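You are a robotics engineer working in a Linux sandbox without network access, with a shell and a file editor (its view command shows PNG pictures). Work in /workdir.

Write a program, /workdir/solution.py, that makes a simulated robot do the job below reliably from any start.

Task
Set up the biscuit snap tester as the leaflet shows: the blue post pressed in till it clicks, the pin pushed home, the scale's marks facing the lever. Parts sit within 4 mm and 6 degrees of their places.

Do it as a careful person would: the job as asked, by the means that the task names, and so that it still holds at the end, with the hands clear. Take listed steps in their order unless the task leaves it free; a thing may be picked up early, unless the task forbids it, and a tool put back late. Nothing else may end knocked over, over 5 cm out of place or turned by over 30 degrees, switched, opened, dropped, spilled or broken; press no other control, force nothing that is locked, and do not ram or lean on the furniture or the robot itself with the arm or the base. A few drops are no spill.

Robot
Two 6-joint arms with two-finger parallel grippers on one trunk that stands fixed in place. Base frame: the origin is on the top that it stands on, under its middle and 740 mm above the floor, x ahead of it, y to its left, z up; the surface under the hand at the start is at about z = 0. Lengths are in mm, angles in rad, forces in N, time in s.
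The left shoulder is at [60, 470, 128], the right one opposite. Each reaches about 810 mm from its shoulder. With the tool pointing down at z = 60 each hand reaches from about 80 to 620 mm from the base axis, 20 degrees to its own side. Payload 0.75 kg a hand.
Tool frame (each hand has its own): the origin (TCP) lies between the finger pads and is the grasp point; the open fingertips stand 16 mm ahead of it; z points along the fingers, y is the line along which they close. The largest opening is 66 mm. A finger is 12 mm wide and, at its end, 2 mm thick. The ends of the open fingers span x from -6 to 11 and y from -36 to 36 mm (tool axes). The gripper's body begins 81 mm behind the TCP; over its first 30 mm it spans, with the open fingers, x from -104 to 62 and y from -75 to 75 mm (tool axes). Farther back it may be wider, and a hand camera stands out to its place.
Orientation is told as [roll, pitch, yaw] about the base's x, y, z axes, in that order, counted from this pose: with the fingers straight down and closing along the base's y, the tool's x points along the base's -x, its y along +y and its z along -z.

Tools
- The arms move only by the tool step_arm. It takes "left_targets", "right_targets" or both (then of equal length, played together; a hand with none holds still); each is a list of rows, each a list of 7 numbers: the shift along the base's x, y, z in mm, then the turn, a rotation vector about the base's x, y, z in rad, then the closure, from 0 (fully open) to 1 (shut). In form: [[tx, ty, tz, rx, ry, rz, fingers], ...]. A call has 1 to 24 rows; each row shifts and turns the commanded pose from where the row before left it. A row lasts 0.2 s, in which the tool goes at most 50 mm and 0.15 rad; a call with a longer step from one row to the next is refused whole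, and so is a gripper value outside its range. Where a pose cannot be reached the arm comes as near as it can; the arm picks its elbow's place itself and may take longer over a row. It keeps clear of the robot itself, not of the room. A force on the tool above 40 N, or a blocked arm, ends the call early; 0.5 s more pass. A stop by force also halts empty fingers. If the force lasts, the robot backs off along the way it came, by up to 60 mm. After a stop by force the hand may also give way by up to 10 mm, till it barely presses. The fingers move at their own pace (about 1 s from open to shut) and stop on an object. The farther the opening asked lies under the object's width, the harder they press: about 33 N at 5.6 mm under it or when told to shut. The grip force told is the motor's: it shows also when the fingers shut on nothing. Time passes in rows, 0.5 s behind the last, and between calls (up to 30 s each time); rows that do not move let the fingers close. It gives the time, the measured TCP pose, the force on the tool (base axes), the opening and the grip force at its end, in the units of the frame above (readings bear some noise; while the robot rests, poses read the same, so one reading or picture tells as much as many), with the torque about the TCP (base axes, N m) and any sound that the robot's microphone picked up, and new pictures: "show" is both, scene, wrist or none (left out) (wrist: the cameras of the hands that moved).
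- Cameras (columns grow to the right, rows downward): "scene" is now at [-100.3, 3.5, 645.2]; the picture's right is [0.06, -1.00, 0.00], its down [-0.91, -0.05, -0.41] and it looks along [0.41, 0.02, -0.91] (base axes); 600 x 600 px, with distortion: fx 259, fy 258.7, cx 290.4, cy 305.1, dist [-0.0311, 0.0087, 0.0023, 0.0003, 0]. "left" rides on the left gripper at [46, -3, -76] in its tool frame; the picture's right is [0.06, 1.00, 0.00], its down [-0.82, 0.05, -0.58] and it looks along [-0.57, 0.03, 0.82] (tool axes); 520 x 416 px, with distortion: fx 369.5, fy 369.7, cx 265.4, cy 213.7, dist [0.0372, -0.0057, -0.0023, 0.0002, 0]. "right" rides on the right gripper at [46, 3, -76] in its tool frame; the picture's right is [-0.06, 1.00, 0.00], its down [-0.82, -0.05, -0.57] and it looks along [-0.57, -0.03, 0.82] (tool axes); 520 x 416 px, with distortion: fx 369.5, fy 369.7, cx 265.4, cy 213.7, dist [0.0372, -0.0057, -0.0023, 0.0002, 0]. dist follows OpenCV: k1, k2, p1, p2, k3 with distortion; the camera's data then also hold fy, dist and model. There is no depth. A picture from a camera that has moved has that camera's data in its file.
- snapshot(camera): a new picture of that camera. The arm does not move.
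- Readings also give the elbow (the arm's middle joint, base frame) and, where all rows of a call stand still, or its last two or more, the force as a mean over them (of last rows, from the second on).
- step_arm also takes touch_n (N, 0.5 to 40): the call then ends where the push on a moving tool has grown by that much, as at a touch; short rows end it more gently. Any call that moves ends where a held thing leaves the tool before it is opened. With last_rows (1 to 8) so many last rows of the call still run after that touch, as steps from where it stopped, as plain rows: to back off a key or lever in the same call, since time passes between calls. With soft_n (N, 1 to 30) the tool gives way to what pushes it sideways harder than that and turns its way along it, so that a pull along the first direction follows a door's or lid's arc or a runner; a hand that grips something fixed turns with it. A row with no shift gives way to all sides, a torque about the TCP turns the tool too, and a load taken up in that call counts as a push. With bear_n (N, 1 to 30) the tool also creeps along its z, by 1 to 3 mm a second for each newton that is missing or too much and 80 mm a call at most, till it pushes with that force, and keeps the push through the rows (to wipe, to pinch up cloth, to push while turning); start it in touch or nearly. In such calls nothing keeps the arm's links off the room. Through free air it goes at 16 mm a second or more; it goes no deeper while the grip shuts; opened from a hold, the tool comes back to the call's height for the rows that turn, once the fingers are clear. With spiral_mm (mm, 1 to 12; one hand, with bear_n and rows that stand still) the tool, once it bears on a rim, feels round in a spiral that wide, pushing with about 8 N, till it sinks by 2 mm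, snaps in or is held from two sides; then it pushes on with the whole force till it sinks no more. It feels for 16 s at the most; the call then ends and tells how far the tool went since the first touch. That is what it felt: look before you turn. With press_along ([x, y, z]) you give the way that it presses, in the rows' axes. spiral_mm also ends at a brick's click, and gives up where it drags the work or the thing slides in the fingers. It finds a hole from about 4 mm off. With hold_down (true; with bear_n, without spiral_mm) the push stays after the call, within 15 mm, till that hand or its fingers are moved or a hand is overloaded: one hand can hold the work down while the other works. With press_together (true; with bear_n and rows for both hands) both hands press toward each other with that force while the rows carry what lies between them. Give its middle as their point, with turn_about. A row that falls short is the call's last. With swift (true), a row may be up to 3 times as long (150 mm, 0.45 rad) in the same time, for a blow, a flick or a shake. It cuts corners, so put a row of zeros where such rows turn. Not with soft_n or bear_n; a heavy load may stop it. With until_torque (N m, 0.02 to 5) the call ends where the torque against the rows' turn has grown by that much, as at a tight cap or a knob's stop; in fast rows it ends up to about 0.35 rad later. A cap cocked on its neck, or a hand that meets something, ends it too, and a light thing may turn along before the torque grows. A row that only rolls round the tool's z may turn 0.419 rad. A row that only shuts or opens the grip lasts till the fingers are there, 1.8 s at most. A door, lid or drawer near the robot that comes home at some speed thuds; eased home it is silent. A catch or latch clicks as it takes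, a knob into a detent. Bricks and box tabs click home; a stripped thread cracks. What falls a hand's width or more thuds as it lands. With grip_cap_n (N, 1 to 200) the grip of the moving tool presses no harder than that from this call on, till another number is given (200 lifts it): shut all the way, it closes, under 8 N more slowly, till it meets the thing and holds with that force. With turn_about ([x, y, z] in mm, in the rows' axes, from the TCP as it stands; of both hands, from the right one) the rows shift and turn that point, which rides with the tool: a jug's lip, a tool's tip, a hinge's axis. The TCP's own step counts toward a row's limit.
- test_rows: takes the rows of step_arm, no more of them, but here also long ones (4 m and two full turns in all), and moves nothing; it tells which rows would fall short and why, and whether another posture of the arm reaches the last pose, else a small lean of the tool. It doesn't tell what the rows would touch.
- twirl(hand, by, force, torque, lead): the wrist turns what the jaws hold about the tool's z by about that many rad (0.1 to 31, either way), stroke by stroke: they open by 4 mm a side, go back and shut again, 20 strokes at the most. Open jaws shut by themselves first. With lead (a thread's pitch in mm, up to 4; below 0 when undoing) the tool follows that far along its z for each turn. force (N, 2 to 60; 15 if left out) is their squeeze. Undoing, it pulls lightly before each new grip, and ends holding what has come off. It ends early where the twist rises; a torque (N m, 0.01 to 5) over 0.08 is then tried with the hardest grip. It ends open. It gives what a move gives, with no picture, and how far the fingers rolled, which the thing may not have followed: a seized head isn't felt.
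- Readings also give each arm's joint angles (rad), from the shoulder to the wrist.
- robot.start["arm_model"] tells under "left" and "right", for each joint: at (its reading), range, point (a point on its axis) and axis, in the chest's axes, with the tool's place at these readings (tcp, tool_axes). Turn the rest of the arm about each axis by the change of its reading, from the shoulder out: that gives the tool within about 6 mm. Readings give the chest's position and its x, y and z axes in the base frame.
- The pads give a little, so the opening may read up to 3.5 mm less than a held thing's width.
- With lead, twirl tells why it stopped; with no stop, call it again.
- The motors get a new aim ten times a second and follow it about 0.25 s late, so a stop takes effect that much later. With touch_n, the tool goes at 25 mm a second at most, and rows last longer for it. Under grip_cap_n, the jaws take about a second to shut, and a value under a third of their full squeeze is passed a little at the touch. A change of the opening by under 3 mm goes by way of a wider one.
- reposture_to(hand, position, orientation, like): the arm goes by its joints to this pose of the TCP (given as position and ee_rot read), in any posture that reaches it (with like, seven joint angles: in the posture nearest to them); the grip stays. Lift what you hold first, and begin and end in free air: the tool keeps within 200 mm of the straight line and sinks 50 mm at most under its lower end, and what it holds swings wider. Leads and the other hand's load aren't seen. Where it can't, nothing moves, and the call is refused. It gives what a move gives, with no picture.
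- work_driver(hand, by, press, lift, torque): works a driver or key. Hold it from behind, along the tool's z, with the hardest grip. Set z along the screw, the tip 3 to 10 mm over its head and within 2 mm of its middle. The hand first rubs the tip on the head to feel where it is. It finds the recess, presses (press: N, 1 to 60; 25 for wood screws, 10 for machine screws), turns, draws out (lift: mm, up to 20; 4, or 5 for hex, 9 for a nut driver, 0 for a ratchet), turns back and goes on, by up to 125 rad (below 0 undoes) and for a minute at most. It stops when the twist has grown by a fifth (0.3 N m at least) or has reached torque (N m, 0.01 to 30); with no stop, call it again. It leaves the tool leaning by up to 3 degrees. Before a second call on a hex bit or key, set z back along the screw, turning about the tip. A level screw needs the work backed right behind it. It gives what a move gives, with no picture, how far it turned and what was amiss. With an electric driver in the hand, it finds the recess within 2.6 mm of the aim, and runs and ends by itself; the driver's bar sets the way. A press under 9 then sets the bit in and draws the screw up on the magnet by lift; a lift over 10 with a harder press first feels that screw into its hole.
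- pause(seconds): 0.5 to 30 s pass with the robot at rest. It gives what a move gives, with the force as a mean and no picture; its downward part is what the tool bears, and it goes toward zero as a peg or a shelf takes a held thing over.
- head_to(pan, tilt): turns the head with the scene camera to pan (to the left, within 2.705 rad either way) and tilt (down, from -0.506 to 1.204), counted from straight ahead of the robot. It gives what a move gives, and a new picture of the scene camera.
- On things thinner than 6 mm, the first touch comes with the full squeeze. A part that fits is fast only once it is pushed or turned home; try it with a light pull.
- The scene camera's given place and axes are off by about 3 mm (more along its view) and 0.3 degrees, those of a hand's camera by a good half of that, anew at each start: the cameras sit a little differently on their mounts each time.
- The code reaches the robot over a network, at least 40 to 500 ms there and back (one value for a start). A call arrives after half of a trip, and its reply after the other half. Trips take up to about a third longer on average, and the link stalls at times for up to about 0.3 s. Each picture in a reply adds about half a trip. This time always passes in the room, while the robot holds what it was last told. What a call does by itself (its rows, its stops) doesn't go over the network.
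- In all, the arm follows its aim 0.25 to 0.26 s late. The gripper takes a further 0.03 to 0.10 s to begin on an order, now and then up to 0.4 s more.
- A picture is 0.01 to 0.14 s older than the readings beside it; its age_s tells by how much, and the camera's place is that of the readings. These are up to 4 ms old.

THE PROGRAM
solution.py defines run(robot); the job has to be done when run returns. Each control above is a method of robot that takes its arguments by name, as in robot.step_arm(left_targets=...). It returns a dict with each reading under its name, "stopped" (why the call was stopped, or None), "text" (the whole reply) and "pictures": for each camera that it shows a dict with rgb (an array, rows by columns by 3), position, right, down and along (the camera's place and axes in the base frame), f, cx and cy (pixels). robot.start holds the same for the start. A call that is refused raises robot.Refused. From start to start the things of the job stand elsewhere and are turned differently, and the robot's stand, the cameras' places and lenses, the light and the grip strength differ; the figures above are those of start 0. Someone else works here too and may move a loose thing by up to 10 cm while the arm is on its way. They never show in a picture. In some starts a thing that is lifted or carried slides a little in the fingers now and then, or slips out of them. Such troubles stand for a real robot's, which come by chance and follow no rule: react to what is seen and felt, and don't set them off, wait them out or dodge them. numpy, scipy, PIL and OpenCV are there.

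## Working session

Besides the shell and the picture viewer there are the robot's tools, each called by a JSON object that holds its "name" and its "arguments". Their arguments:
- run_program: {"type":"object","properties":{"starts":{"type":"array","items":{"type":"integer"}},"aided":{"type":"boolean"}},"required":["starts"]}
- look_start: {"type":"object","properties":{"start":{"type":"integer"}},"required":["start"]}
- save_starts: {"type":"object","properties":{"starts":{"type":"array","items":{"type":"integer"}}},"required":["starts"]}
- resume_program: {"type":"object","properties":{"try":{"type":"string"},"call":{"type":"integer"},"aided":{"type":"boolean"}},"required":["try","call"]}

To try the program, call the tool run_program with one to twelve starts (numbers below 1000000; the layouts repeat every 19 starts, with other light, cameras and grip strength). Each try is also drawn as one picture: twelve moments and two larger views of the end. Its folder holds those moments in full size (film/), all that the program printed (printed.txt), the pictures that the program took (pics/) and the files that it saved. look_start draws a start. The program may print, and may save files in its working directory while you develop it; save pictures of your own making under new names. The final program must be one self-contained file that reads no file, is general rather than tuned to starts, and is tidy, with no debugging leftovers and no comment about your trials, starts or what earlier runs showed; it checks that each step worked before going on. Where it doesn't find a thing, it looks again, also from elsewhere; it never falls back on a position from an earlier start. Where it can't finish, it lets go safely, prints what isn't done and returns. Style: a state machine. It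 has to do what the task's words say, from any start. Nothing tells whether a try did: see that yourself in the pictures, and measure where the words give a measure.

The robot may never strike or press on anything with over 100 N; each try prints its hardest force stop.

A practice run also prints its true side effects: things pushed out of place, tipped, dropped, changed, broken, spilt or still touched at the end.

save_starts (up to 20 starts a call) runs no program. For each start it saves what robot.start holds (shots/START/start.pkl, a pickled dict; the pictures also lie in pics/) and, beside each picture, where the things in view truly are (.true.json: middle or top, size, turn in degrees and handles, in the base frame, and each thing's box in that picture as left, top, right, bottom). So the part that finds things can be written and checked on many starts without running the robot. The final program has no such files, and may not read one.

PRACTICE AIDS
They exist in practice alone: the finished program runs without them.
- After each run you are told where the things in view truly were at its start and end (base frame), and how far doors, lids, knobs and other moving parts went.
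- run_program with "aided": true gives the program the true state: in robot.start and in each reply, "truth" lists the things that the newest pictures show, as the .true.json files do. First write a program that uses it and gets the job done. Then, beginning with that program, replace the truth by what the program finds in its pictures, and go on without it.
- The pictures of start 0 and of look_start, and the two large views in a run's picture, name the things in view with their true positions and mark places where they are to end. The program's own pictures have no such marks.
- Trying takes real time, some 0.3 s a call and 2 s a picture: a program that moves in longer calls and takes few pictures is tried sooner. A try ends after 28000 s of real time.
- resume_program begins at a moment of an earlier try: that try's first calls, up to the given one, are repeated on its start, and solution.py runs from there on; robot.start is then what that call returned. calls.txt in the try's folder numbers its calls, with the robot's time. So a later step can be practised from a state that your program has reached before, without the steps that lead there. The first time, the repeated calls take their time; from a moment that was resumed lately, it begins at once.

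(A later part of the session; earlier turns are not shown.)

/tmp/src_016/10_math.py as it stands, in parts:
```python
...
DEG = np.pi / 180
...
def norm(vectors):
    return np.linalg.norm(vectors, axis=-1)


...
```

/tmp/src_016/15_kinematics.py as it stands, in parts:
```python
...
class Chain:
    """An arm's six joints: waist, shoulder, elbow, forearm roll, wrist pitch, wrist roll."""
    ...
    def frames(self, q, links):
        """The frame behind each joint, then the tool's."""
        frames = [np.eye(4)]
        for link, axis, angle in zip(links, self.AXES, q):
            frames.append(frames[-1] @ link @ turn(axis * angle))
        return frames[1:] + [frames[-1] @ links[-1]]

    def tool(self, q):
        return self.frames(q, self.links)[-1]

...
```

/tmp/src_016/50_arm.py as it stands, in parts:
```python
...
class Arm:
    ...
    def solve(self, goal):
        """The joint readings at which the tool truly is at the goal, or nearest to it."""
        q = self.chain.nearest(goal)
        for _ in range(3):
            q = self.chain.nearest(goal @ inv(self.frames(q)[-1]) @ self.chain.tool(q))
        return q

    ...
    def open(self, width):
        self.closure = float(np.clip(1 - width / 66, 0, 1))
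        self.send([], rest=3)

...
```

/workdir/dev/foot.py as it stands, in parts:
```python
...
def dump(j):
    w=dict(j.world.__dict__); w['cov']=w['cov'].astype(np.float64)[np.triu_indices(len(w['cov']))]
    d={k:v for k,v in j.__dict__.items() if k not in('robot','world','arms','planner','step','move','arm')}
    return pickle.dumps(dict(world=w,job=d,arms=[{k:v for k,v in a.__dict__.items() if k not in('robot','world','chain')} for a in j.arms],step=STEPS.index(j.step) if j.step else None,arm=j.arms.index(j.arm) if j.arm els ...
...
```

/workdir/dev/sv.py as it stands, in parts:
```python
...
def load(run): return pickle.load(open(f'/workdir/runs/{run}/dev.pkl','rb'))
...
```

{"name": "run_program", "arguments": {"starts": [11,12,19,28,33,18,2,15], "aided": true}}

```text
start 11: the program ran to its end; ended at 749 s after 436 calls; force stops 0; side effects: none; picture: runs/017_start11/film.png
truly, at the start (base frame, mm): tester base middle [250.0, -30.0, 10.0], turned 180.0 degrees; guide post middle [337.0, 297.0, 43.0], turned -121.0 degrees; biscuit support middle [91.0, 97.0, 23.0], turned 3.0 degrees; biscuit support middle [525.0, 444.0, 23.0], turned 149.0 degrees; crumb cup middle [391.0, 467.0, 14.0], turned 12.0 degrees; scale plate middle [203.0, 300.0, 50.0], turned -80.0 degrees; finger biscuit middle [248.0, 424.0, 19.0], turned -91.0 degrees; lever arm middle [456.0, -324.0, 37.0], turned -92.0 degrees; pivot pin middle [393.0, -253.0, 34.0], turned -92.0 degrees; weight carrier middle [227.0, -228.0, 30.0], turned -8.0 degrees; large weight middle [51.0, -148.0, 6.0], turned 110.0 degrees; medium weight middle [325.0, -175.0, 6.0], turned 150.0 degrees; small weight middle [247.0, 116.0, 5.0], turned -126.0 degrees; pivot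 post middle [328.0, 196.0, 44.0], turned 11.0 degrees; leaflet middle [587.0, 90.0, 133.0], turned -98.0 degrees; biscuit rest middle [248.0, 424.0, 7.0], turned -91.0 degrees
truly, at the end (base frame, mm): tester base middle [250.0, -30.0, 10.0], turned 180.0 degrees; guide post middle [337.0, 297.0, 43.0], turned -121.0 degrees; biscuit support middle [91.0, 97.0, 23.0], turned 3.0 degrees; biscuit support middle [525.0, 444.0, 23.0], turned 149.0 degrees; crumb cup middle [391.0, 467.0, 14.0], turned 12.0 degrees; scale plate middle [203.0, 300.0, 50.0], turned -80.0 degrees; finger biscuit middle [248.0, 424.0, 19.0], turned -91.0 degrees; lever arm middle [456.0, -324.0, 37.0], turned -92.0 degrees; pivot pin middle [393.0, -253.0, 34.0], turned -92.0 degrees; weight carrier middle [227.0, -228.0, 30.0], turned -8.0 degrees; large weight middle [51.0, -148.0, 6.0], turned 110.0 degrees; medium weight middle [325.0, -175.0, 6.0], turned 150.0 degrees; small weight middle [247.0, 116.0, 5.0], turned -126.0 degrees; pivot post middle [328.0, 196.0, 44.0], turned 11.0 degrees; lever holder middle [421.0, -319.0, 20.0], turned -92.0 degrees
11 35 436

start 12: the program ran to its end; ended at 758 s after 414 calls; force stops 0; side effects: none; picture: runs/017_start12/film.png
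truly, at the start (base frame, mm): tester base middle [178.0, -11.0, 10.0], turned 93.0 degrees; guide post middle [375.0, 320.0, 43.0], turned -112.0 degrees; biscuit support middle [348.0, 261.0, 23.0], turned 119.0 degrees; biscuit support middle [206.0, 249.0, 23.0], turned -8.0 degrees; crumb cup middle [99.0, 304.0, 14.0], turned -173.0 degrees; scale plate middle [400.0, 500.0, 50.0], turned 123.0 degrees; finger biscuit middle [351.0, 386.0, 19.0], turned -89.0 degrees; lever arm middle [306.0, -353.0, 37.0], turned -80.0 degrees; pivot pin middle [230.0, -296.0, 34.0], turned -80.0 degrees; weight carrier middle [196.0, -385.0, 28.0], turned 51.0 degrees; large weight middle [319.0, 2.0, 6.0], turned 145.0 degrees; medium weight middle [292.0, -127.0, 6.0], turned -101.0 degrees; small weight middle [353.0, -121.0, 5.0], turned -136.0 degrees; pivot post middle [215.0, 331.0, 44.0], turned 45.0 degrees; biscuit rest middle [351.0, 386.0, 7.0], turned -89.0 degrees; leaflet middle [570.0, -42.0, 133.0], turned -87.0 degrees
truly, at the end (base frame, mm): tester base middle [178.0, -11.0, 10.0], turned 93.0 degrees; guide post middle [375.0, 320.0, 43.0], turned -112.0 degrees; biscuit support middle [348.0, 261.0, 23.0], turned 119.0 degrees; biscuit support middle [206.0, 249.0, 23.0], turned -8.0 degrees; crumb cup middle [99.0, 304.0, 14.0], turned -173.0 degrees; scale plate middle [400.0, 500.0, 50.0], turned 123.0 degrees; finger biscuit middle [351.0, 386.0, 19.0], turned -89.0 degrees; lever arm middle [306.0, -353.0, 37.0], turned -80.0 degrees; pivot pin middle [230.0, -296.0, 34.0], turned -80.0 degrees; weight carrier middle [196.0, -385.0, 28.0], turned 51.0 degrees; large weight middle [319.0, 2.0, 6.0], turned 145.0 degrees; medium weight middle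 [292.0, -127.0, 6.0], turned -101.0 degrees; pivot post middle [215.0, 331.0, 44.0], turned 45.0 degrees; biscuit rest middle [351.0, 386.0, 7.0], turned -89.0 degrees; leaflet middle [570.0, -42.0, 133.0], turned -87.0 degrees
12 35 414

start 19: the program ran to its end; ended at 850 s after 443 calls; force stops 0; side effects: none; picture: runs/017_start19/film.png
truly, at the start (base frame, mm): tester base middle [142.0, 114.0, 10.0], turned -90.0 degrees; guide post middle [254.0, 361.0, 43.0], turned -101.0 degrees; biscuit support middle [394.0, 80.0, 23.0], turned 74.0 degrees; biscuit support middle [20.0, 326.0, 23.0], turned -27.0 degrees; crumb cup middle [319.0, 475.0, 14.0], turned -33.0 degrees; scale plate middle [357.0, 176.0, 50.0], turned -26.0 degrees; finger biscuit middle [448.0, 392.0, 19.0], turned -118.0 degrees; lever arm middle [362.0, -353.0, 37.0], turned -91.0 degrees; pivot pin middle [297.0, -284.0, 34.0], turned -91.0 degrees; weight carrier middle [585.0, -231.0, 30.0], turned -54.0 degrees; large weight middle [294.0, 31.0, 6.0], turned 49.0 degrees; medium weight middle [250.0, -148.0, 6.0], turned 94.0 degrees; small weight middle [314.0, -88.0, 5.0], turned 36.0 degrees; pivot post middle [409.0, 307.0, 44.0], turned -92.0 degrees; biscuit rest middle [448.0, 392.0, 7.0], turned -118.0 degrees; leaflet middle [603.0, 78.0, 133.0], turned -93.0 degrees
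truly, at the end (base frame, mm): tester base middle [142.0, 114.0, 10.0], turned -90.0 degrees; guide post middle [254.0, 361.0, 43.0], turned -101.0 degrees; biscuit support middle [394.0, 80.0, 23.0], turned 74.0 degrees; biscuit support middle [20.0, 326.0, 23.0], turned -27.0 degrees; crumb cup middle [319.0, 475.0, 14.0], turned -33.0 degrees; scale plate middle [357.0, 176.0, 50.0], turned -26.0 degrees; finger biscuit middle [448.0, 392.0, 19.0], turned -118.0 degrees; pivot pin middle [297.0, -284.0, 34.0], turned -91.0 degrees; weight carrier middle [585.0, -231.0, 30.0], turned -54.0 degrees; medium weight middle [250.0, -148.0, 6.0], turned 94.0 degrees; pivot post middle [409.0, 307.0, 44.0], turned -92.0 degrees; biscuit rest middle [448.0, 392.0, 7.0], turned -118.0 degrees; lever holder middle [327.0, -349.0, 20.0], turned -91.0 degrees
19 35 443

start 28: the program ran to its end; ended at 795 s after 414 calls; force stops 0; side effects: none; picture: runs/017_start28/film.png
truly, at the start (base frame, mm): tester base middle [403.0, 21.0, 10.0], turned -92.0 degrees; guide post middle [344.0, 378.0, 43.0], turned -75.0 degrees; biscuit support middle [194.0, 18.0, 23.0], turned 64.0 degrees; biscuit support middle [519.0, 430.0, 23.0], turned 78.0 degrees; crumb cup middle [437.0, 347.0, 14.0], turned 166.0 degrees; scale plate middle [373.0, 265.0, 50.0], turned 2.0 degrees; finger biscuit middle [220.0, 384.0, 19.0], turned -73.0 degrees; lever arm middle [424.0, -304.0, 37.0], turned -87.0 degrees; pivot pin middle [356.0, -238.0, 34.0], turned -87.0 degrees; weight carrier middle [174.0, -178.0, 30.0], turned -9.0 degrees; large weight middle [239.0, -52.0, 6.0], turned -78.0 degrees; medium weight middle [180.0, 81.0, 6.0], turned -83.0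 degrees; small weight middle [145.0, -29.0, 5.0], turned -75.0 degrees; pivot post middle [288.0, 216.0, 44.0], turned 70.0 degrees; leaflet middle [611.0, 77.0, 133.0], turned -90.0 degrees; biscuit rest middle [220.0, 384.0, 7.0], turned -73.0 degrees
truly, at the end (base frame, mm): tester base middle [403.0, 21.0, 10.0], turned -92.0 degrees; guide post middle [344.0, 378.0, 43.0], turned -75.0 degrees; biscuit support middle [194.0, 18.0, 23.0], turned 64.0 degrees; biscuit support middle [519.0, 430.0, 23.0], turned 78.0 degrees; crumb cup middle [437.0, 347.0, 14.0], turned 166.0 degrees; scale plate middle [373.0, 265.0, 50.0], turned 2.0 degrees; finger biscuit middle [220.0, 384.0, 19.0], turned -73.0 degrees; lever arm middle [424.0, -304.0, 37.0], turned -87.0 degrees; pivot pin middle [356.0, -238.0, 34.0], turned -87.0 degrees; weight carrier middle [174.0, -178.0, 30.0], turned -9.0 degrees; large weight middle [239.0, -52.0, 6.0], turned -78.0 degrees; medium weight middle [180.0, 81.0, 6.0], turned -83.0 degrees; small weight middle [145.0, -29.0, 5.0], turned -75.0 degrees; pivot post middle [288.0, 216.0, 44.0], turned 70.0 degrees; lever holder middle [389.0, -302.0, 20.0], turned -87.0 degrees; biscuit rest middle [220.0, 384.0, 7.0], turned -73.0 degrees
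28 35 414

start 33: the program ran to its end; ended at 975 s after 458 calls; force stops 0; side effects: none; picture: runs/017_start33/film.png
truly, at the start (base frame, mm): tester base middle [363.0, 45.0, 10.0], turned 110.0 degrees; guide post middle [203.0, 175.0, 43.0], turned -71.0 degrees; biscuit support middle [287.0, 298.0, 23.0], turned 132.0 degrees; biscuit support middle [385.0, 253.0, 23.0], turned -65.0 degrees; crumb cup middle [220.0, 369.0, 14.0], turned -83.0 degrees; scale plate middle [74.0, 307.0, 50.0], turned -169.0 degrees; finger biscuit middle [448.0, 384.0, 19.0], turned -96.0 degrees; lever arm middle [382.0, -339.0, 37.0], turned -88.0 degrees; pivot pin middle [314.0, -272.0, 34.0], turned -88.0 degrees; weight carrier middle [230.0, -249.0, 30.0], turned -22.0 degrees; large weight middle [194.0, -21.0, 6.0], turned -53.0 degrees; medium weight middle [467.0, -290.0, 6.0], turned 68.0 degrees; small weight middle [106.0, 41.0, 5.0], turned 146.0 degrees; pivot post middle [457.0, 250.0, 44.0], turned 28.0 degrees; biscuit rest middle [448.0, 384.0, 7.0], turned -96.0 degrees; leaflet middle [594.0, 23.0, 133.0], turned -88.0 degrees
truly, at the end (base frame, mm): tester base middle [363.0, 45.0, 10.0], turned 110.0 degrees; guide post middle [203.0, 175.0, 43.0], turned -71.0 degrees; biscuit support middle [287.0, 298.0, 23.0], turned 132.0 degrees; biscuit support middle [385.0, 253.0, 23.0], turned -65.0 degrees; crumb cup middle [220.0, 369.0, 14.0], turned -83.0 degrees; scale plate middle [74.0, 307.0, 50.0], turned -169.0 degrees; finger biscuit middle [448.0, 384.0, 19.0], turned -96.0 degrees; lever arm middle [382.0, -339.0, 37.0], turned -88.0 degrees; pivot pin middle [314.0, -272.0, 34.0], turned -88.0 degrees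; weight carrier middle [230.0, -249.0, 30.0], turned -22.0 degrees; large weight middle [194.0, -21.0, 6.0], turned -53.0 degrees; medium weight middle [467.0, -290.0, 6.0], turned 68.0 degrees; small weight middle [106.0, 41.0, 5.0], turned 146.0 degrees; pivot post middle [457.0, 250.0, 44.0], turned 28.0 degrees; lever holder middle [347.0, -336.0, 20.0], turned -88.0 degrees; leaflet middle [594.0, 23.0, 133.0], turned -88.0 degrees
33 35 458

start 18: the program ran to its end; ended at 735 s after 451 calls; force stops 0; side effects: none; picture: runs/017_start18/film.png
truly, at the start (base frame, mm): tester base middle [277.0, 16.0, 10.0], turned -85.0 degrees; guide post middle [389.0, 331.0, 43.0], turned -114.0 degrees; biscuit support middle [482.0, 272.0, 23.0], turned 43.0 degrees; biscuit support middle [120.0, 71.0, 23.0], turned -74.0 degrees; crumb cup middle [161.0, 235.0, 14.0], turned 124.0 degrees; scale plate middle [434.0, 59.0, 50.0], turned -73.0 degrees; finger biscuit middle [365.0, 405.0, 19.0], turned -92.0 degrees; lever arm middle [418.0, -357.0, 37.0], turned -87.0 degrees; pivot pin middle [348.0, -293.0, 34.0], turned -87.0 degrees; weight carrier middle [308.0, -204.0, 30.0], turned 106.0 degrees; large weight middle [405.0, -124.0, 6.0], turned 61.0 degrees; medium weight middle [213.0, -232.0, 6.0], turned -70.0 degrees; small weight middle [423.0, -5.0, 5.0], turned -12.0 degrees; pivot post middle [480.0, 370.0, 44.0], turned -161.0 degrees; leaflet middle [589.0, -91.0, 133.0], turned -96.0 degrees; biscuit rest middle [365.0, 405.0, 7.0], turned -92.0 degrees
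truly, at the end (base frame, mm): tester base middle [277.0, 16.0, 10.0], turned -85.0 degrees; guide post middle [389.0, 331.0, 43.0], turned -114.0 degrees; biscuit support middle [482.0, 272.0, 23.0], turned 43.0 degrees; biscuit support middle [120.0, 71.0, 23.0], turned -74.0 degrees; crumb cup middle [161.0, 235.0, 14.0], turned 124.0 degrees; scale plate middle [434.0, 59.0, 50.0], turned -73.0 degrees; finger biscuit middle [365.0, 405.0, 19.0], turned -92.0 degrees; lever arm middle [418.0, -357.0, 37.0], turned -87.0 degrees; pivot pin middle [348.0, -293.0, 34.0], turned -87.0 degrees; weight carrier middle [308.0, -204.0, 30.0], turned 106.0 degrees; large weight middle [405.0, -124.0, 6.0], turned 61.0 degrees; medium weight middle [213.0, -232.0, 6.0], turned -70.0 degrees; small weight middle [423.0, -5.0, 5.0], turned -12.0 degrees; pivot post middle [480.0, 370.0, 44.0], turned -161.0 degrees; biscuit rest middle [365.0, 405.0, 7.0], turned -92.0 degrees; leaflet middle [589.0, -91.0, 133.0], turned -96.0 degrees
18 35 451

start 2: the program ran to its end; ended at 733 s after 380 calls; force stops 0; side effects: none; picture: runs/017_start2/film.png
truly, at the start (base frame, mm): tester base middle [225.0, -64.0, 10.0], turned -97.0 degrees; guide post middle [297.0, 243.0, 43.0], turned -63.0 degrees; biscuit support middle [356.0, 68.0, 23.0], turned 83.0 degrees; biscuit support middle [425.0, 457.0, 23.0], turned 5.0 degrees; crumb cup middle [141.0, 298.0, 14.0], turned 89.0 degrees; scale plate middle [193.0, 159.0, 50.0], turned -179.0 degrees; finger biscuit middle [341.0, 374.0, 19.0], turned -77.0 degrees; lever arm middle [369.0, -376.0, 37.0], turned -77.0 degrees; pivot pin middle [289.0, -324.0, 34.0], turned -77.0 degrees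; weight carrier middle [403.0, -13.0, 30.0], turned -30.0 degrees; large weight middle [176.0, -349.0, 6.0], turned 82.0 degrees; medium weight middle [514.0, -325.0, 6.0], turned 16.0 degrees; small weight middle [575.0, -246.0, 5.0], turned 171.0 degrees; pivot post middle [275.0, 181.0, 44.0], turned -10.0 degrees; leaflet middle [574.0, 119.0, 133.0], turned -85.0 degrees; biscuit rest middle [341.0, 374.0, 7.0], turned -77.0 degrees
truly, at the end (base frame, mm): tester base middle [225.0, -64.0, 10.0], turned -97.0 degrees; guide post middle [297.0, 243.0, 43.0], turned -63.0 degrees; biscuit support middle [356.0, 68.0, 23.0], turned 83.0 degrees; biscuit support middle [425.0, 457.0, 23.0], turned 5.0 degrees; crumb cup middle [141.0, 298.0, 14.0], turned 89.0 degrees; scale plate middle [193.0, 159.0, 50.0], turned -179.0 degrees; finger biscuit middle [341.0, 374.0, 19.0], turned -77.0 degrees; lever arm middle [369.0, -376.0, 37.0], turned -77.0 degrees; pivot pin middle [289.0, -324.0, 34.0], turned -77.0 degrees; weight carrier middle [403.0, -13.0, 30.0], turned -30.0 degrees; large weight middle [176.0, -349.0, 6.0], turned 82.0 degrees; small weight middle [575.0, -246.0, 5.0], turned 171.0 degrees; pivot post middle [275.0, 181.0, 44.0], turned -10.0 degrees; biscuit rest middle [341.0, 374.0, 7.0], turned -77.0 degrees; lever holder middle [334.0, -381.0, 20.0], turned -77.0 degrees
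2 35 380

start 15: the program ran to its end; ended at 673 s after 407 calls; force stops 0; side effects: none; picture: runs/017_start15/film.png
truly, at the start (base frame, mm): tester base middle [285.0, -48.0, 10.0], turned -91.0 degrees; guide post middle [323.0, 221.0, 43.0], turned -125.0 degrees; biscuit support middle [224.0, 172.0, 23.0], turned -124.0 degrees; biscuit support middle [208.0, 388.0, 23.0], turned 76.0 degrees; crumb cup middle [431.0, 212.0, 14.0], turned 58.0 degrees; scale plate middle [485.0, 363.0, 50.0], turned -148.0 degrees; finger biscuit middle [307.0, 357.0, 19.0], turned -100.0 degrees; lever arm middle [446.0, -383.0, 37.0], turned -99.0 degrees; pivot pin middle [392.0, -304.0, 34.0], turned -99.0 degrees; weight carrier middle [200.0, -466.0, 30.0], turned -44.0 degrees; large weight middle [129.0, -91.0, 6.0], turned 82.0 degrees; medium weight middle [404.0, -24.0, 6.0], turned -86.0 degrees; small weight middle [169.0, -194.0, 5.0], turned -143.0 degrees; pivot post middle [199.0, 453.0, 44.0], turned 9.0 degrees; lever holder middle [412.0, -374.0, 20.0], turned -99.0 degrees; leaflet middle [597.0, -15.0, 133.0], turned -91.0 degrees
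truly, at the end (base frame, mm): tester base middle [285.0, -48.0, 10.0], turned -91.0 degrees; guide post middle [323.0, 221.0, 43.0], turned -125.0 degrees; biscuit support middle [224.0, 172.0, 23.0], turned -124.0 degrees; biscuit support middle [208.0, 388.0, 23.0], turned 76.0 degrees; crumb cup middle [431.0, 212.0, 14.0], turned 58.0 degrees; scale plate middle [485.0, 363.0, 50.0], turned -148.0 degrees; finger biscuit middle [307.0, 357.0, 19.0], turned -100.0 degrees; lever arm middle [446.0, -383.0, 37.0], turned -99.0 degrees; pivot pin middle [392.0, -304.0, 34.0], turned -99.0 degrees; weight carrier middle [200.0, -466.0, 30.0], turned -44.0 degrees; large weight middle [129.0, -91.0, 6.0], turned 82.0 degrees; medium weight middle [404.0, -24.0, 6.0], turned -86.0 degrees; small weight middle [169.0, -194.0, 5.0], turned -143.0 degrees; pivot post middle [199.0, 453.0, 44.0], turned 9.0 degrees; biscuit rest middle [307.0, 357.0, 7.0], turned -100.0 degrees; lever holder middle [412.0, -374.0, 20.0], turned -99.0 degrees
15 35 407
```

```bash
cd /workdir/dev && cat > ex.py <<'E'
from lib import *
R={}
for f in sorted(glob.glob(f'/workdir/runs/{sys.argv[1]}*/exp.pkl')):
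    for part,V,rec in pickle.load(open(f,'rb'))[0]:
        if not rec: continue
        way=Y if part=='pin' else -Z
        E=np.array([r[1] for r in rec]); s=-E[:,:3]@way; lat=norm(np.cross(E[:,:3],way)); tags=''.join(r[0] for r in rec)
        if 'p' not in tags or not (s<-1.5).any(): continue
        k=np.argmax(s<-1.5); a=(s[k-1]+1.5)/(s[k-1]-s[k]); p=tags.index('p')
        R.setdefault((part=='pin',V),[]).append((lat[p-1],norm(np.cross(E[k-1,:3]*(1-a)+E[k,:3]*a,way)),lat[k],lat[k:].max(),s[k-1]-s[k],norm(np.cross(E[k,3:],way))/DEG,tags.count('t'),tags[k]=='t'))
print('cols: lined, at entry, after, max, stride, tilt, trims, in trim (median/90%/max)')
for k in sorted(R):
    A=np.array(R[k],float); print(k[0],k[1],len(A),' | '.join('%.1f %.1f %.1f'%tuple(np.percentile(c,[50,90,100])) for c in A.T[:-1]),'%.2f'%A[:,-1].mean())
E
python3 ex.py 017
```

```text
cols: lined, at entry, after, max, stride, tilt, trims, in trim (median/90%/max)
False 0 32 0.5 0.7 1.0 | 0.7 1.4 2.1 | 0.9 1.9 2.3 | 1.0 2.0 3.8 | 5.7 10.6 13.1 | 0.3 1.2 1.6 | 4.0 7.9 10.0 0.09
False 1 32 0.3 0.6 1.0 | 0.7 1.0 1.2 | 0.9 1.5 2.0 | 1.1 1.9 2.0 | 5.1 10.3 12.2 | 0.3 1.0 1.6 | 5.0 8.0 9.0 0.03
False 2 31 0.5 0.6 0.7 | 0.5 1.1 2.1 | 0.9 2.3 2.5 | 1.2 2.3 2.5 | 6.6 11.9 13.1 | 1.1 1.9 2.7 | 4.0 8.0 10.0 0.06
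False 3 31 0.5 0.7 0.7 | 0.4 0.7 1.1 | 0.7 1.5 2.0 | 1.1 1.6 2.0 | 5.9 10.9 14.0 | 1.0 1.8 2.4 | 4.0 6.0 10.0 0.16
False 4 32 0.6 0.8 1.1 | 0.8 1.3 1.7 | 1.1 1.7 2.2 | 1.4 2.0 3.1 | 6.2 11.8 12.4 | 1.6 2.2 2.5 | 5.0 7.0 12.0 0.38
True 0 24 0.5 1.1 4.6 | 1.5 4.8 7.6 | 2.3 7.0 11.5 | 2.3 9.3 15.1 | 6.2 7.1 8.2 | 0.2 0.5 0.6 | 6.0 10.0 10.0 0.00
True 1 24 0.4 0.9 5.0 | 1.9 6.2 9.8 | 2.6 8.6 13.1 | 2.8 9.0 13.1 | 6.1 6.8 8.1 | 0.2 0.6 0.7 | 6.5 10.0 10.0 0.00
True 2 24 0.4 2.7 3.7 | 0.6 2.3 6.5 | 0.8 2.4 9.3 | 1.2 5.8 9.3 | 3.5 4.2 5.2 | 0.5 1.1 2.5 | 5.5 10.0 10.0 0.00
True 3 24 0.5 0.8 3.4 | 0.8 1.9 2.4 | 1.0 2.0 2.5 | 1.5 3.0 3.4 | 3.3 4.0 4.6 | 0.8 1.2 1.5 | 5.5 8.7 12.0 0.00
True 4 24 0.6 1.9 2.5 | 0.7 2.1 3.6 | 1.1 2.5 3.6 | 1.5 3.3 6.8 | 3.7 4.4 5.1 | 0.8 1.6 1.7 | 6.0 10.7 11.0 0.00
```

```bash
cd /workdir/dev && cat > ex2.py <<'E'
import pickle,sys,numpy as np
M=pickle.load(open(f'/workdir/runs/{sys.argv[1]}/exp.pkl','rb'))[1]
J=[int(c) for c in sys.argv[4]]
f=lambda v:' '.join('%4.0f'%(1e3*v[j]) for j in J)
for m in M[int(sys.argv[2]):int(sys.argv[3])]:
    w=m['path'][-1]-(m['path'][-2] if len(m['path'])>1 else m['q0'])
    print(m['n'],m['side'][0],'F' if m['free'] else 'P',len(m['path']),'q',f(m['q']),'want',f(w),'|got',f(m['q']-m['path'][-1]+w),'|lo',f(m['edges'][0]),'|hi',f(m['edges'][1]),'|lead',f(m['o']-m['q']))
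E
python3 ex2.py 017_start28 0 60 12; python3 ex2.py 017_start28 250 290 12
```

```text
1 l F 1 q -458 1926 want -379  444 |got -384  434 |lo  -19   -8 |hi   19    8 |lead  -15   18
3 r F 1 q -461 1908 want -1155 1391 |got -1163 1362 |lo  -19   -8 |hi   19    8 |lead  -11   37
6 l F 1 q  316 1445 want  747 -503 |got  775 -497 |lo  -15    1 |hi   23   17 |lead   -6   -5
7 l F 2 q  154 1712 want   19   59 |got   15   82 |lo  -40   -4 |hi   -2   12 |lead    3  -10
8 l F 1 q  157 1691 want    0  -15 |got    2  -21 |lo  -36  -23 |hi    2   -7 |lead  -19  -16
9 l F 1 q  156 1691 want    0    4 |got   -0   -0 |lo  -36  -19 |hi    2   -5 |lead  -16   -0
10 l F 1 q  156 1698 want    0    5 |got    0    8 |lo  -36  -17 |hi    2    1 |lead  -17   -2
13 l F 1 q  156 1700 want    0    0 |got    0   -0 |lo  -36  -18 |hi    2   -1 |lead  -17   -9
14 l F 1 q  156 1700 want    0    0 |got    0    0 |lo  -36  -18 |hi    2   -1 |lead  -17  -10
15 l F 1 q  156 1700 want    0    0 |got    0   -0 |lo  -36  -18 |hi    2   -1 |lead  -17   -9
16 l F 1 q  156 1699 want    0    0 |got   -1   -0 |lo  -36  -18 |hi    2   -1 |lead  -16   -9
17 l P 1 q  156 1697 want    0    0 |got    1   -2 |lo  -36  -18 |hi    2   -1 |lead  -17   -7
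18 l P 1 q  157 1696 want    0    0 |got    0   -1 |lo  -36  -18 |hi    2   -1 |lead  -17   -8
19 l P 1 q  157 1696 want    0    0 |got   -0   -0 |lo  -36  -18 |hi    2   -1 |lead  -16   -9
20 l F 2 q  289 1437 want  144 -221 |got  146 -222 |lo  -36  -18 |hi    2   -1 |lead    0  -16
21 l F 2 q  159 1698 want   19   59 |got   19   68 |lo  -38  -16 |hi    0    1 |lead    1   -8
22 l F 1 q  161 1683 want    0   -7 |got    3  -15 |lo  -37  -24 |hi    1   -7 |lead  -21  -16
25 l F 1 q  161 1679 want    0    0 |got    1   -2 |lo  -37  -19 |hi    1   -4 |lead  -19   -9
26 l F 1 q  160 1688 want    0    9 |got   -1    9 |lo  -37  -19 |hi    1   -4 |lead  -18   -4
27 l F 1 q  161 1687 want    0    0 |got    0   -1 |lo  -37  -19 |hi    1   -4 |lead  -19  -10
28 l P 1 q  162 1684 want    0    0 |got    1   -3 |lo  -37  -19 |hi    1   -4 |lead  -19   -9
29 l P 1 q  161 1689 want    0   10 |got   -0    6 |lo  -37  -19 |hi    1   -4 |lead  -18    0
30 l P 1 q  161 1688 want    0    0 |got   -0   -1 |lo  -37  -19 |hi    1   -4 |lead  -18  -10
31 l F 2 q  295 1433 want  139 -214 |got  147 -220 |lo  -37  -19 |hi    1   -4 |lead   -8  -12
32 l F 2 q  150 1701 want   19   59 |got   11   70 |lo  -45  -13 |hi   -7    2 |lead    2   -9
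33 l F 1 q  151 1698 want    0    0 |got    1   -3 |lo  -37  -23 |hi    1   -8 |lead  -19  -12
36 l F 1 q  151 1696 want    0    8 |got    0    0 |lo  -37  -23 |hi    1   -8 |lead  -19   -0
37 l F 1 q  152 1703 want    0    8 |got    1    7 |lo  -37  -20 |hi    1   -1 |lead  -19    0
38 l F 1 q  151 1704 want    0    0 |got   -1    1 |lo  -37  -20 |hi    1   -1 |lead  -17  -11
39 l P 1 q  152 1702 want    0    0 |got    1   -1 |lo  -37  -20 |hi    1   -1 |lead  -19   -9
40 l P 1 q  152 1702 want    0    0 |got   -0    0 |lo  -37  -20 |hi    1   -1 |lead  -18  -10
41 l P 1 q  152 1702 want    0    0 |got    0   -1 |lo  -37  -20 |hi    1   -1 |lead  -19  -10
42 l F 2 q  291 1437 want  148 -226 |got  152 -229 |lo  -37  -20 |hi    1   -1 |lead   -3  -17
43 l F 2 q  158 1694 want   19   59 |got   19   64 |lo  -40  -18 |hi   -2    2 |lead   -2   -3
44 l F 1 q  159 1692 want    0    0 |got    1   -2 |lo  -40  -21 |hi   -2   -2 |lead  -22  -10
47 l F 1 q  158 1691 want    0    0 |got    0   -1 |lo  -40  -21 |hi   -2   -2 |lead  -21  -10
48 l F 1 q  158 1690 want    0    0 |got   -0   -1 |lo  -40  -21 |hi   -2   -2 |lead  -21  -11
49 l F 1 q  158 1689 want    0    0 |got   -0   -2 |lo  -40  -21 |hi   -2   -2 |lead  -21  -10
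50 l F 1 q  157 1695 want    0    6 |got   -1    6 |lo  -40  -21 |hi   -2   -2 |lead  -20   -2
51 l F 1 q  157 1694 want    0    0 |got    0   -0 |lo  -40  -21 |hi   -2   -2 |lead  -21  -11
52 l P 1 q  214 1611 want   53  -75 |got   57  -83 |lo  -40  -21 |hi   -2   -2 |lead   -6  -13
53 l P 1 q  225 1597 want   12  -13 |got   11  -14 |lo  -40  -21 |hi   -2   -2 |lead   -1  -20
54 l F 2 q  289 1436 want   71 -131 |got   73 -134 |lo  -40  -21 |hi   -2   -2 |lead   -4  -18
55 l F 2 q  156 1695 want   19   59 |got   17   64 |lo  -42  -19 |hi   -4    0 |lead   -2   -4
56 l F 1 q  159 1689 want    0    0 |got    2   -5 |lo  -40  -23 |hi   -2   -3 |lead  -23   -8
57 l F 1 q  158 1690 want    0    3 |got   -1    1 |lo  -40  -23 |hi   -2   -3 |lead  -20   -2
58 l F 1 q  158 1691 want    0    3 |got    0    1 |lo  -40  -22 |hi   -2   -2 |lead  -21   -0
61 l F 1 q  158 1691 want    0    0 |got    1   -2 |lo  -40  -19 |hi   -2    0 |lead  -22   -7
62 l F 1 q  158 1691 want    0    0 |got   -1   -1 |lo  -40  -19 |hi   -2    0 |lead  -20   -9
63 l F 1 q  156 1692 want    0    0 |got   -2    1 |lo  -40  -19 |hi   -2    0 |lead  -19  -10
64 l F 1 q  157 1699 want    0    6 |got    1    8 |lo  -40  -19 |hi   -2    0 |lead  -22   -1
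65 l F 1 q  157 1700 want    0    0 |got   -0    0 |lo  -40  -19 |hi   -2   -1 |lead  -21  -10
66 l F 1 q  156 1700 want    0    0 |got   -0    1 |lo  -40  -19 |hi   -2   -1 |lead  -20  -10
67 l P 1 q  211 1620 want   52  -78 |got   55  -80 |lo  -40  -19 |hi   -2   -1 |lead   -4  -17
68 l P 1 q  223 1602 want   10  -15 |got   12  -18 |lo  -40  -19 |hi   -2   -1 |lead   -4  -16
69 l F 2 q   42 1757 want -160  186 |got -171  184 |lo  -40  -19 |hi   -2   -1 |lead  -29    2
70 l F 2 q  170 1697 want   19   59 |got   31   66 |lo  -31  -17 |hi    7    2 |lead   -4   -5
71 l F 1 q  171 1659 want    0  -22 |got    1  -37 |lo  -41  -23 |hi   -3   -4 |lead  -22   -8
72 l F 1 q  170 1670 want    0   13 |got   -1   11 |lo  -41  -17 |hi   -3   -1 |lead  -20    2
75 l F 1 q  170 1671 want    0    0 |got   -0   -0 |lo  -41  -16 |hi   -3    1 |lead  -22   -8
307 r F 1 q  529  874 want   -4    0 |got   -4    1 |lo  -49   -7 |hi  -11    6 |lead  -49   -2
310 r F 1 q  526  906 want    0   21 |got   -0   33 |lo  -49   -7 |hi  -11    6 |lead  -30   -6
311 r F 1 q  527  893 want    0  -12 |got    0  -13 |lo  -49  -10 |hi  -11    1 |lead  -30  -10
312 r P 1 q  518  915 want  -11   30 |got   -8   22 |lo  -49  -10 |hi  -11    1 |lead  -52   10
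313 r P 1 q  516  924 want   -4   18 |got   -2    9 |lo  -49  -10 |hi  -11    1 |lead  -51   10
314 r P 1 q  513  929 want   -3   16 |got   -3    4 |lo  -49  -10 |hi  -11    1 |lead  -49   13
315 r P 1 q  513  948 want    0   11 |got    0   19 |lo  -49  -10 |hi  -11    1 |lead  -11   -7
316 r F 1 q   10 1494 want -485  542 |got -503  546 |lo  -49  -10 |hi  -11    1 |lead  -31   -3
317 r F 2 q  561  783 want  -45  164 |got  -20  136 |lo  -34  -13 |hi    4   -2 |lead  -59   26
318 r F 1 q  537  845 want  -23   55 |got  -24   62 |lo  -55   11 |hi  -17   22 |lead  -53   15
321 r F 1 q  533  871 want    0   12 |got   -2   25 |lo  -54    7 |hi  -17   18 |lead  -33    5
322 r F 1 q  533  893 want    0   12 |got   -0   22 |lo  -54    1 |hi  -17   12 |lead  -35    2
323 r P 1 q  533  909 want    0   12 |got   -1   17 |lo  -54   -4 |hi  -17    7 |lead  -35    2
324 r P 1 q  532  922 want    0   12 |got   -1   13 |lo  -54   -4 |hi  -17    7 |lead  -34    6
325 r F 1 q    9 1504 want -503  568 |got -523  582 |lo  -54   -4 |hi  -17    7 |lead  -34   -7
326 r F 2 q  552  795 want  -45  164 |got  -30  148 |lo  -37  -16 |hi    1   -5 |lead  -52   12
327 r F 1 q  521  885 want  -24   79 |got  -30   90 |lo  -50   -2 |hi  -12    9 |lead  -43   -2
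328 r F 1 q  521  887 want    0    0 |got   -0    2 |lo  -46   -7 |hi  -10    4 |lead  -28   -4
331 r F 1 q  520  911 want    0   16 |got   -1   24 |lo  -46   -7 |hi  -10    4 |lead  -27   -4
332 r F 1 q  520  904 want    0   -7 |got    0   -7 |lo  -46  -12 |hi  -10   -1 |lead  -28  -12
333 r F 1 q  521  901 want    0    0 |got    0   -3 |lo  -46  -12 |hi  -10   -1 |lead  -28   -3
334 r P 1 q  520  913 want    0   12 |got   -0   11 |lo  -46  -12 |hi  -10   -1 |lead  -28   -0
335 r P 1 q  520  930 want    0   12 |got    0   17 |lo  -46  -12 |hi  -10   -1 |lead  -28   -6
336 r P 1 q  520  940 want    0   12 |got   -1   11 |lo  -46  -12 |hi  -10   -1 |lead  -28    0
337 r F 1 q   16 1494 want -491  550 |got -504  554 |lo  -46  -12 |hi  -10   -1 |lead  -33   -5
338 r F 2 q  547  805 want  -45  164 |got  -34  158 |lo  -35  -15 |hi    1   -4 |lead  -46    2
339 r F 1 q  540  856 want  -20   70 |got   -7   51 |lo  -44  -10 |hi   -8    1 |lead  -57   19
342 r F 1 q  515  908 want  -17   45 |got  -24   51 |lo  -52   -7 |hi  -13    6 |lead  -45    1
343 r F 1 q  513  925 want    0    6 |got   -2   17 |lo  -48   -9 |hi  -11    3 |lead  -28   -8
344 r F 1 q  513  923 want    0   -9 |got    0   -2 |lo  -48  -14 |hi  -11   -2 |lead  -29  -20
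345 r F 1 q  512  910 want    0   -6 |got   -1  -13 |lo  -48  -18 |hi  -11   -5 |lead  -28  -10
346 r F 1 q  512  920 want    0    8 |got   -0   10 |lo  -48  -13 |hi  -11   -2 |lead  -29   -4
347 r P 1 q  513  924 want    3    6 |got    1    5 |lo  -48  -14 |hi  -11   -3 |lead   -8   -2
348 r P 1 q  515  926 want    1   10 |got    2    2 |lo  -48  -14 |hi  -11   -3 |lead  -11    5
349 r P 1 q  513  937 want   -1   14 |got   -2   10 |lo  -48  -14 |hi  -11   -3 |lead  -47    1
350 r P 1 q  511  942 want   -0   12 |got   -2    5 |lo  -48  -14 |hi  -11   -3 |lead  -47    4
351 r P 1 q  512  952 want    1   10 |got    1   10 |lo  -48  -14 |hi  -11   -3 |lead  -11   -3
352 r F 1 q  174 1287 want -330  338 |got -338  335 |lo  -48  -14 |hi  -11   -3 |lead  -40    0
353 r F 2 q  524  844 want  -45  164 |got  -58  198 |lo  -41  -11 |hi   -4   -0 |lead  -28  -33
354 r F 1 q  524  857 want    0   36 |got    0   13 |lo  -30  -40 |hi    7  -29 |lead  -12   -5
```

```bash
cd /workdir/dev && cat > ex3.py <<'E'
from lib import *
np.set_printoptions(precision=1)
rows=[]
for f in sorted(glob.glob(f'/workdir/runs/{sys.argv[1]}*/exp.pkl')):
    for part,V,rec in pickle.load(open(f,'rb'))[0]:
        if not rec or (part=='pin')!=(sys.argv[2]=='pin') or str(V) not in sys.argv[3]: continue
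        way=Y if part=='pin' else -Z
        E=np.array([r[1] for r in rec]); s=-E[:,:3]@way; lat=norm(np.cross(E[:,:3],way))
        k=np.argmax(s<-1.5)
        rows.append((lat[k:].max() if part=='pin' else s[k-1]-s[k],f,part,V,rec))
rows.sort(key=lambda r:-r[0])
for w,f,part,V,rec in rows[:int(sys.argv[4])*int(sys.argv[5]):int(sys.argv[5])]:
    print(f.split('/')[-2],part,V,'q',rec[0][2].round(2))
    for a,b in list(zip(rec,rec[1:]))[-7:]: print('  ',b[0],b[1][:3],'dq',(1e3*(b[2]-a[2])).round().astype(int),'lead',(1e3*(b[3]-b[2])).round().astype(int))
E
python3 ex3.py 017 w 0123 4 8; python3 ex3.py 017 pin 01 4 3
```

```text
017_start18 small 3 q [ 0.9  0.1  1.4  0.2  1.4 -0.9]
   t [-0.4 -0.  14.3] dq [ -1   4  24   1 -33  23] lead [ 3 -2  0 -4 -6 10]
   t [-0.2  0.4 10.9] dq [-1  4  6  0 -4  2] lead [ 3 -2  4 -5 -9 14]
   t [ 0.8 -0.5  4.5] dq [  0   0  21   2 -15   0] lead [ 2  1 -8  1 -1  1]
   t [ 0.5 -0.2  1.3] dq [  0   0  10   0 -13  -2] lead [ 2  1 -4  3 -6 -2]
   p [ -0.2   1.2 -12.7] dq [ -1  32   0   0  -1 -21] lead [  3  -1 -13   0   1   0]
017_start2 small 0 q [ 1.2 -0.   1.6 -0.1  1.7  2.3]
   t [-0.3  0.1  5.8] dq [  2   8  59   0 -66  -9] lead [ 8  0 -2 -1  1  2]
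   t [-0.5 -0.1  5.9] dq [  7   0   0  -9   0 -14] lead [  4 -17 -11  -1   5   0]
   t [-0.1  1.3  6. ] dq [ -5   0  -1   0   0 -14] lead [  4 -26 -10   0   5   0]
   t [-0.3  0.2  4. ] dq [ 0 -2  9  5 -8 18] lead [ 4 -5  2  5 -2  7]
   p [-1.6 -0.  -7.4] dq [-1 29  5  6 -5 39] lead [ 2 -6  0  3  1  2]
017_start2 large 0 q [ 1.1 -0.2  1.8 -0.   1.4  0.2]
   t [-0.8 -1.   5.6] dq [  0   7  51   0 -52   6] lead [ 4 -4  1 -2 -4  7]
   t [-0.7 -0.4  5.5] dq [ 0 -1  1 -3 -2  5] lead [  0 -24  -6   1   0   3]
   t [-0.   0.5  7.1] dq [-4 -5  0  1  0 -2] lead [ -2 -29  -5   6  -2  -7]
   t [-0.5  0.3  3.4] dq [ -1  -1  14   3 -17  -2] lead [ 2 -6  4  4 -5  2]
   p [ 0.1  1.2 -7.3] dq [ -5  22  11   5  -8 -15] lead [ 2 -3  1  3 -5 -3]
017_start2 large 2 q [ 1.1 -0.2  1.8 -0.   1.4  0.2]
   t [-1.  -0.3  7.4] dq [  4   1  52   0 -54   6] lead [ 4 -3  0 -2  1  3]
   t [1.2 1.3 2.2] dq [ -1   0  16  -8 -10   8] lead [ 3 -3  0  0 -3  0]
   t [0.3 0.3 1.7] dq [ 1  1  0  5 -3  2] lead [ 2 -4 -7  6 -3 -5]
   p [-1.6  0.6 -8. ] dq [ 0 30 -1  2 -1 37] lead [ 2 -5 -6  0  1  6]
017_start18 pin 0 q [ 1.4  0.7  0.9 -0.1  1.2  1.4]
   t [-0.5 -1.9 -3.2] dq [  0  10 -11  -5  13  -9] lead [  2 -10  -2  -6  -6   6]
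   t [-2.  -1.8 -1.1] dq [  0   9 -23   3  15   0] lead [ 1 -8 -8  0 -2  6]
   t [-0.9 -1.4 -4.1] dq [ 1  5 -2 -5  7  0] lead [  6  -5 -18  -7   8   9]
   t [-0.7 -2.5 -3.3] dq [  2   8 -21   0  23   2] lead [  6  -8 -11  -4   1   6]
   t [-0.1 -3.1 -4.6] dq [  0   6 -10   2  13   0] lead [  3  -6 -14  -6   4   1]
   p [-1.3  5.1  4.6] dq [-11  -1 -22  -4   4 -19] lead [  2 -20  -1  -4  -5   7]
   p [  0.1  11.1 -15.1] dq [-13  35  -9  10   4 -13] lead [  1  -4 -16  -1   4   3]
017_start18 pin 0 q [ 1.4  0.7  0.9 -0.1  1.2  1.4]
   t [ 0.5 -2.5 -3.3] dq [ 0  0  9 -4  0  0] lead [ -2  -8 -12  -5   6   4]
   t [ 2.1 -2.9 -3.9] dq [0 0 0 0 7 6] lead [ -3  -8 -22   5   8   0]
   t [-1.1 -2.9  1.7] dq [ -2   6 -28  10  12  -2] lead [ -1 -14   0  -3 -11  -2]
   t [ 2.  -1.8 -2.1] dq [ 0  1  9 -8  5  0] lead [-2 -9  1 -1 -3 -6]
   t [ 0.1 -2.1 -0.9] dq [  6   1   0 -15  -9   7] lead [ 1 -9 -5 -5 -4  1]
   p [  0.6   4.3 -11.5] dq [-16  57 -84  20  77 -35] lead [ -3  -8 -11  -3   2   1]
   p [ 1.4 11.2 -3.1] dq [-12  -1 -23   5  14 -14] lead [ -2 -34  -7  -3  -5   2]
017_start33 pin 0 q [-0.8  0.9  0.5 -0.3  1.3  2.1]
   t [-0.3 -2.3  2.1] dq [ 0 -1  3  0  1 -7] lead [ -4 -26   9   8  -6  -8]
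   t [-0.1 -3.6  1. ] dq [ 0  1  0  7 -2  0] lead [ -2 -28  13   0 -11   2]
   t [ 0.5 -1.5 -1.5] dq [-6  0  2 13  5 -7] lead [ -2 -27   2  -3  -5   0]
   t [-0.9 -1.6  1.7] dq [  3   0  -5 -12  -3   5] lead [  5 -27   9  -7 -12   6]
   t [ 0.3 -2.8 -0.3] dq [ 3  0  5 -2  0  4] lead [  3 -27  13  -2  -8   2]
   p [ 0.4  4.3 -7.5] dq [  -7  -60  147  -21 -102   23] lead [ -1 -52   2  -6  -7   6]
   p [-0. 10. -7.] dq [-10 -14  25   3 -15  -2] lead [ -3 -58  15  -1 -12  -2]
017_start2 pin 0 q [ 1.5  0.6  1.1 -0.2  1.3  1.6]
   t [-2.2 -7.5  2.9] dq [-27   2 -21   5   2 -26] lead [  2 -26   2  -5  -4   3]
   t [-0.4 -6.7  1.9] dq [ 0  0  5 -6  3  0] lead [  7 -23  11  -7  -5   8]
   t [-0.1 -8.8  1.3] dq [3 0 1 3 2 0] lead [  6 -23  13  -4 -11   3]
   t [-0.3 -3.2 -0.1] dq [-13   1   3   4  -5 -13] lead [ -1 -24   5   1  -9  -1]
   p [ 1.8  3.7 -4.8] dq [-12  -3  22  -4 -17  -7] lead [  1 -45   2  -3  -5  -1]
   p [ 1.4  8.2 -0.2] dq [ -9  -1 -13   3  10 -11] lead [ -4 -42  -3   2  -7  -5]
```

```bash
cd /workdir/dev && cat jm.py; cat > jo.py <<'E'
from lib import *
R=pickle.load(open('/tmp/moves.pkl','rb'))
for f in sorted(glob.glob('/workdir/runs/017*/exp.pkl')): R[f.split('/')[-2]]=[dict(m,free=True) for m in pickle.load(open(f,'rb'))[1]]
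ch=Chain((0,0,0)); rows=[]
for r,M in R.items():
    for m in M:
        if not m['free']: continue
        last=m['path'][-1]-(m['path'][-2] if len(m['path'])>1 else m['q0']); got=m['q']-m['q0']; q=m['q']
        F=ch.frames(q,ch.links); span=norm(np.ptp([ch.tool(x)[:3,3] for x in [m['q0'],*m['path']]],axis=0))
        tq=np.array([[np.cross(F[k][:3,3]-F[j][:3,3],-Z)@(F[j][:3,:3]@Chain.AXES[j])/1000*(k>j) for k in(2,3,6)] for j in range(6)])
        rows.append(dict(run=r,side=m['side'],n=m['n'],last=last,got=got,q=q,span=span,tq=tq,lead=1e3*(m['o']-q),edges=1e3*m['edges'],load=m['load'],single=len(m['path'])==1,lead0=1e3*(m['o0']-m['q0'])))
pickle.dump(rows,open('/tmp/rows.pkl','wb')); print(len(rows))
E
python3 jo.py; cat > jp.py <<'E'
import pickle,numpy as np
np.set_printoptions(precision=1,suppress=True,linewidth=200)
rows=pickle.load(open('/tmp/rows.pkl','rb')); G=lambda k:np.array([r[k] for r in rows])
got,last,span,tq,lead,edges,q=map(G,('got','last','span','tq','lead','edges','q')); load=np.array([str(r['load']).split()[0] for r in rows]); g=np.array([r['run']+r['side'] for r in rows])
rs=lambda v:'%.1f/%.1f/%.1f'%(1.48*np.median(np.abs(v)),np.percentile(np.abs(v),95),np.percentile(np.abs(v),99))
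KS=['large','medium','small','lever','pivot','carrier']
for j in range(6):
  for s in(-1,1):
    k=(span<20)&(got[:,j]*s>.004)&(last[:,j]*s>1e-4)
    A=np.c_[np.ones(len(g)),tq[:,j],np.array([(load==n)*tq[:,j,2] for n in KS]).T][k]; y=lead[k,j]; w=np.ones(len(y))
    for _ in range(5):
        c=np.linalg.solve((A.T*w)@A+1e-3*np.eye(A.shape[1]),(A.T*w)@y); e=y-A@c; w=1/(1+(e/8)**2)
    e2=e.copy(); off=[]
    for u in set(g[k]):
        m=g[k]==u
        if m.sum()>5: off.append(np.median(e[m])); e2[m]-=off[-1]
    print(j,s,k.sum(),c,'model',rs(e),'per-run',rs(e2),'%.1f'%np.std(off),'now',rs(y-edges[k,int(s>0),j]))
E
python3 jp.py
```

```text
from lib import *
R={}
for f in sorted(glob.glob('/workdir/runs/01[356]_*/dev.pkl')):
    R[f.split('/')[3]]=pickle.load(open(f,'rb'))['moves']
pickle.dump(R,open('/tmp/moves.pkl','wb'))
8717
0 -1 859 [-2.  0.  0.  0.  0.  0.  0.  0.  0.  0.] model 2.0/5.7/8.0 per-run 1.6/4.7/7.6 1.3 now 2.3/5.0/7.9
0 1 759 [2.8 0.  0.  0.  0.  0.  0.  0.  0.  0. ] model 2.5/5.5/7.4 per-run 2.0/4.9/7.2 1.4 now 2.7/5.6/8.0
1 -1 434 [-12.2 -42.6 -32.2 -16.7 -12.6 -16.   -2.4 -13.5  -4.4  -3.3] model 3.6/8.6/11.6 per-run 2.7/7.2/10.7 2.5 now 5.4/13.0/17.7
1 1 1407 [  8.   -3.  -13.8 -12.2  -7.6  -0.5   4.6  -3.   -4.9   2.6] model 3.2/7.2/12.2 per-run 2.6/6.3/10.6 1.8 now 3.8/13.7/22.3
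2 -1 792 [ -6.1   0.  -34.7   9.3  -7.5   9.9 -12.3 -19.7  -0.1  -4.6] model 5.7/14.0/26.1 per-run 5.2/12.5/26.6 3.2 now 5.6/14.3/28.1
2 1 1976 [  6.1   0.  -15.2  -4.9  -2.2  -1.2  -3.9 -10.3  -7.5  -1.9] model 4.6/11.4/17.6 per-run 4.3/10.7/16.4 1.9 now 4.4/11.2/18.1
3 -1 1222 [ -1.7   0.    0.  -56.3  26.9  66.1   5.9   0.    5.5 -13.6] model 2.8/5.4/7.7 per-run 2.6/5.4/7.4 1.1 now 3.7/6.4/8.5
3 1 1234 [  1.8   0.    0.  -48.7  27.5  -9.5  25.4 -15.1 -26.3  14.4] model 2.8/5.7/7.7 per-run 2.5/5.6/7.8 1.2 now 3.8/6.3/8.4
4 -1 2670 [ -2.7   0.    0.  -31.3 -17.8 -26.4  25.1   3.   -2.8  -9. ] model 4.3/9.3/13.2 per-run 3.9/8.3/11.7 1.6 now 4.5/9.2/12.6
4 1 1000 [  3.8   0.    0.  -37.7 -35.   19.4  14.1  11.7 -23.3  15.6] model 4.1/9.3/15.6 per-run 3.7/8.9/17.5 1.8 now 4.9/10.5/15.9
5 -1 1606 [-2.1  0.   0.   0.  -0.   0.  -0.   0.   0.   0. ] model 3.7/7.6/11.6 per-run 3.3/7.1/11.2 2.0 now 4.1/8.2/13.1
5 1 1584 [ 3.  0.  0.  0.  0.  0.  0.  0. -0.  0.] model 4.0/7.9/10.9 per-run 3.5/7.2/9.8 2.0 now 4.1/8.4/10.9
```

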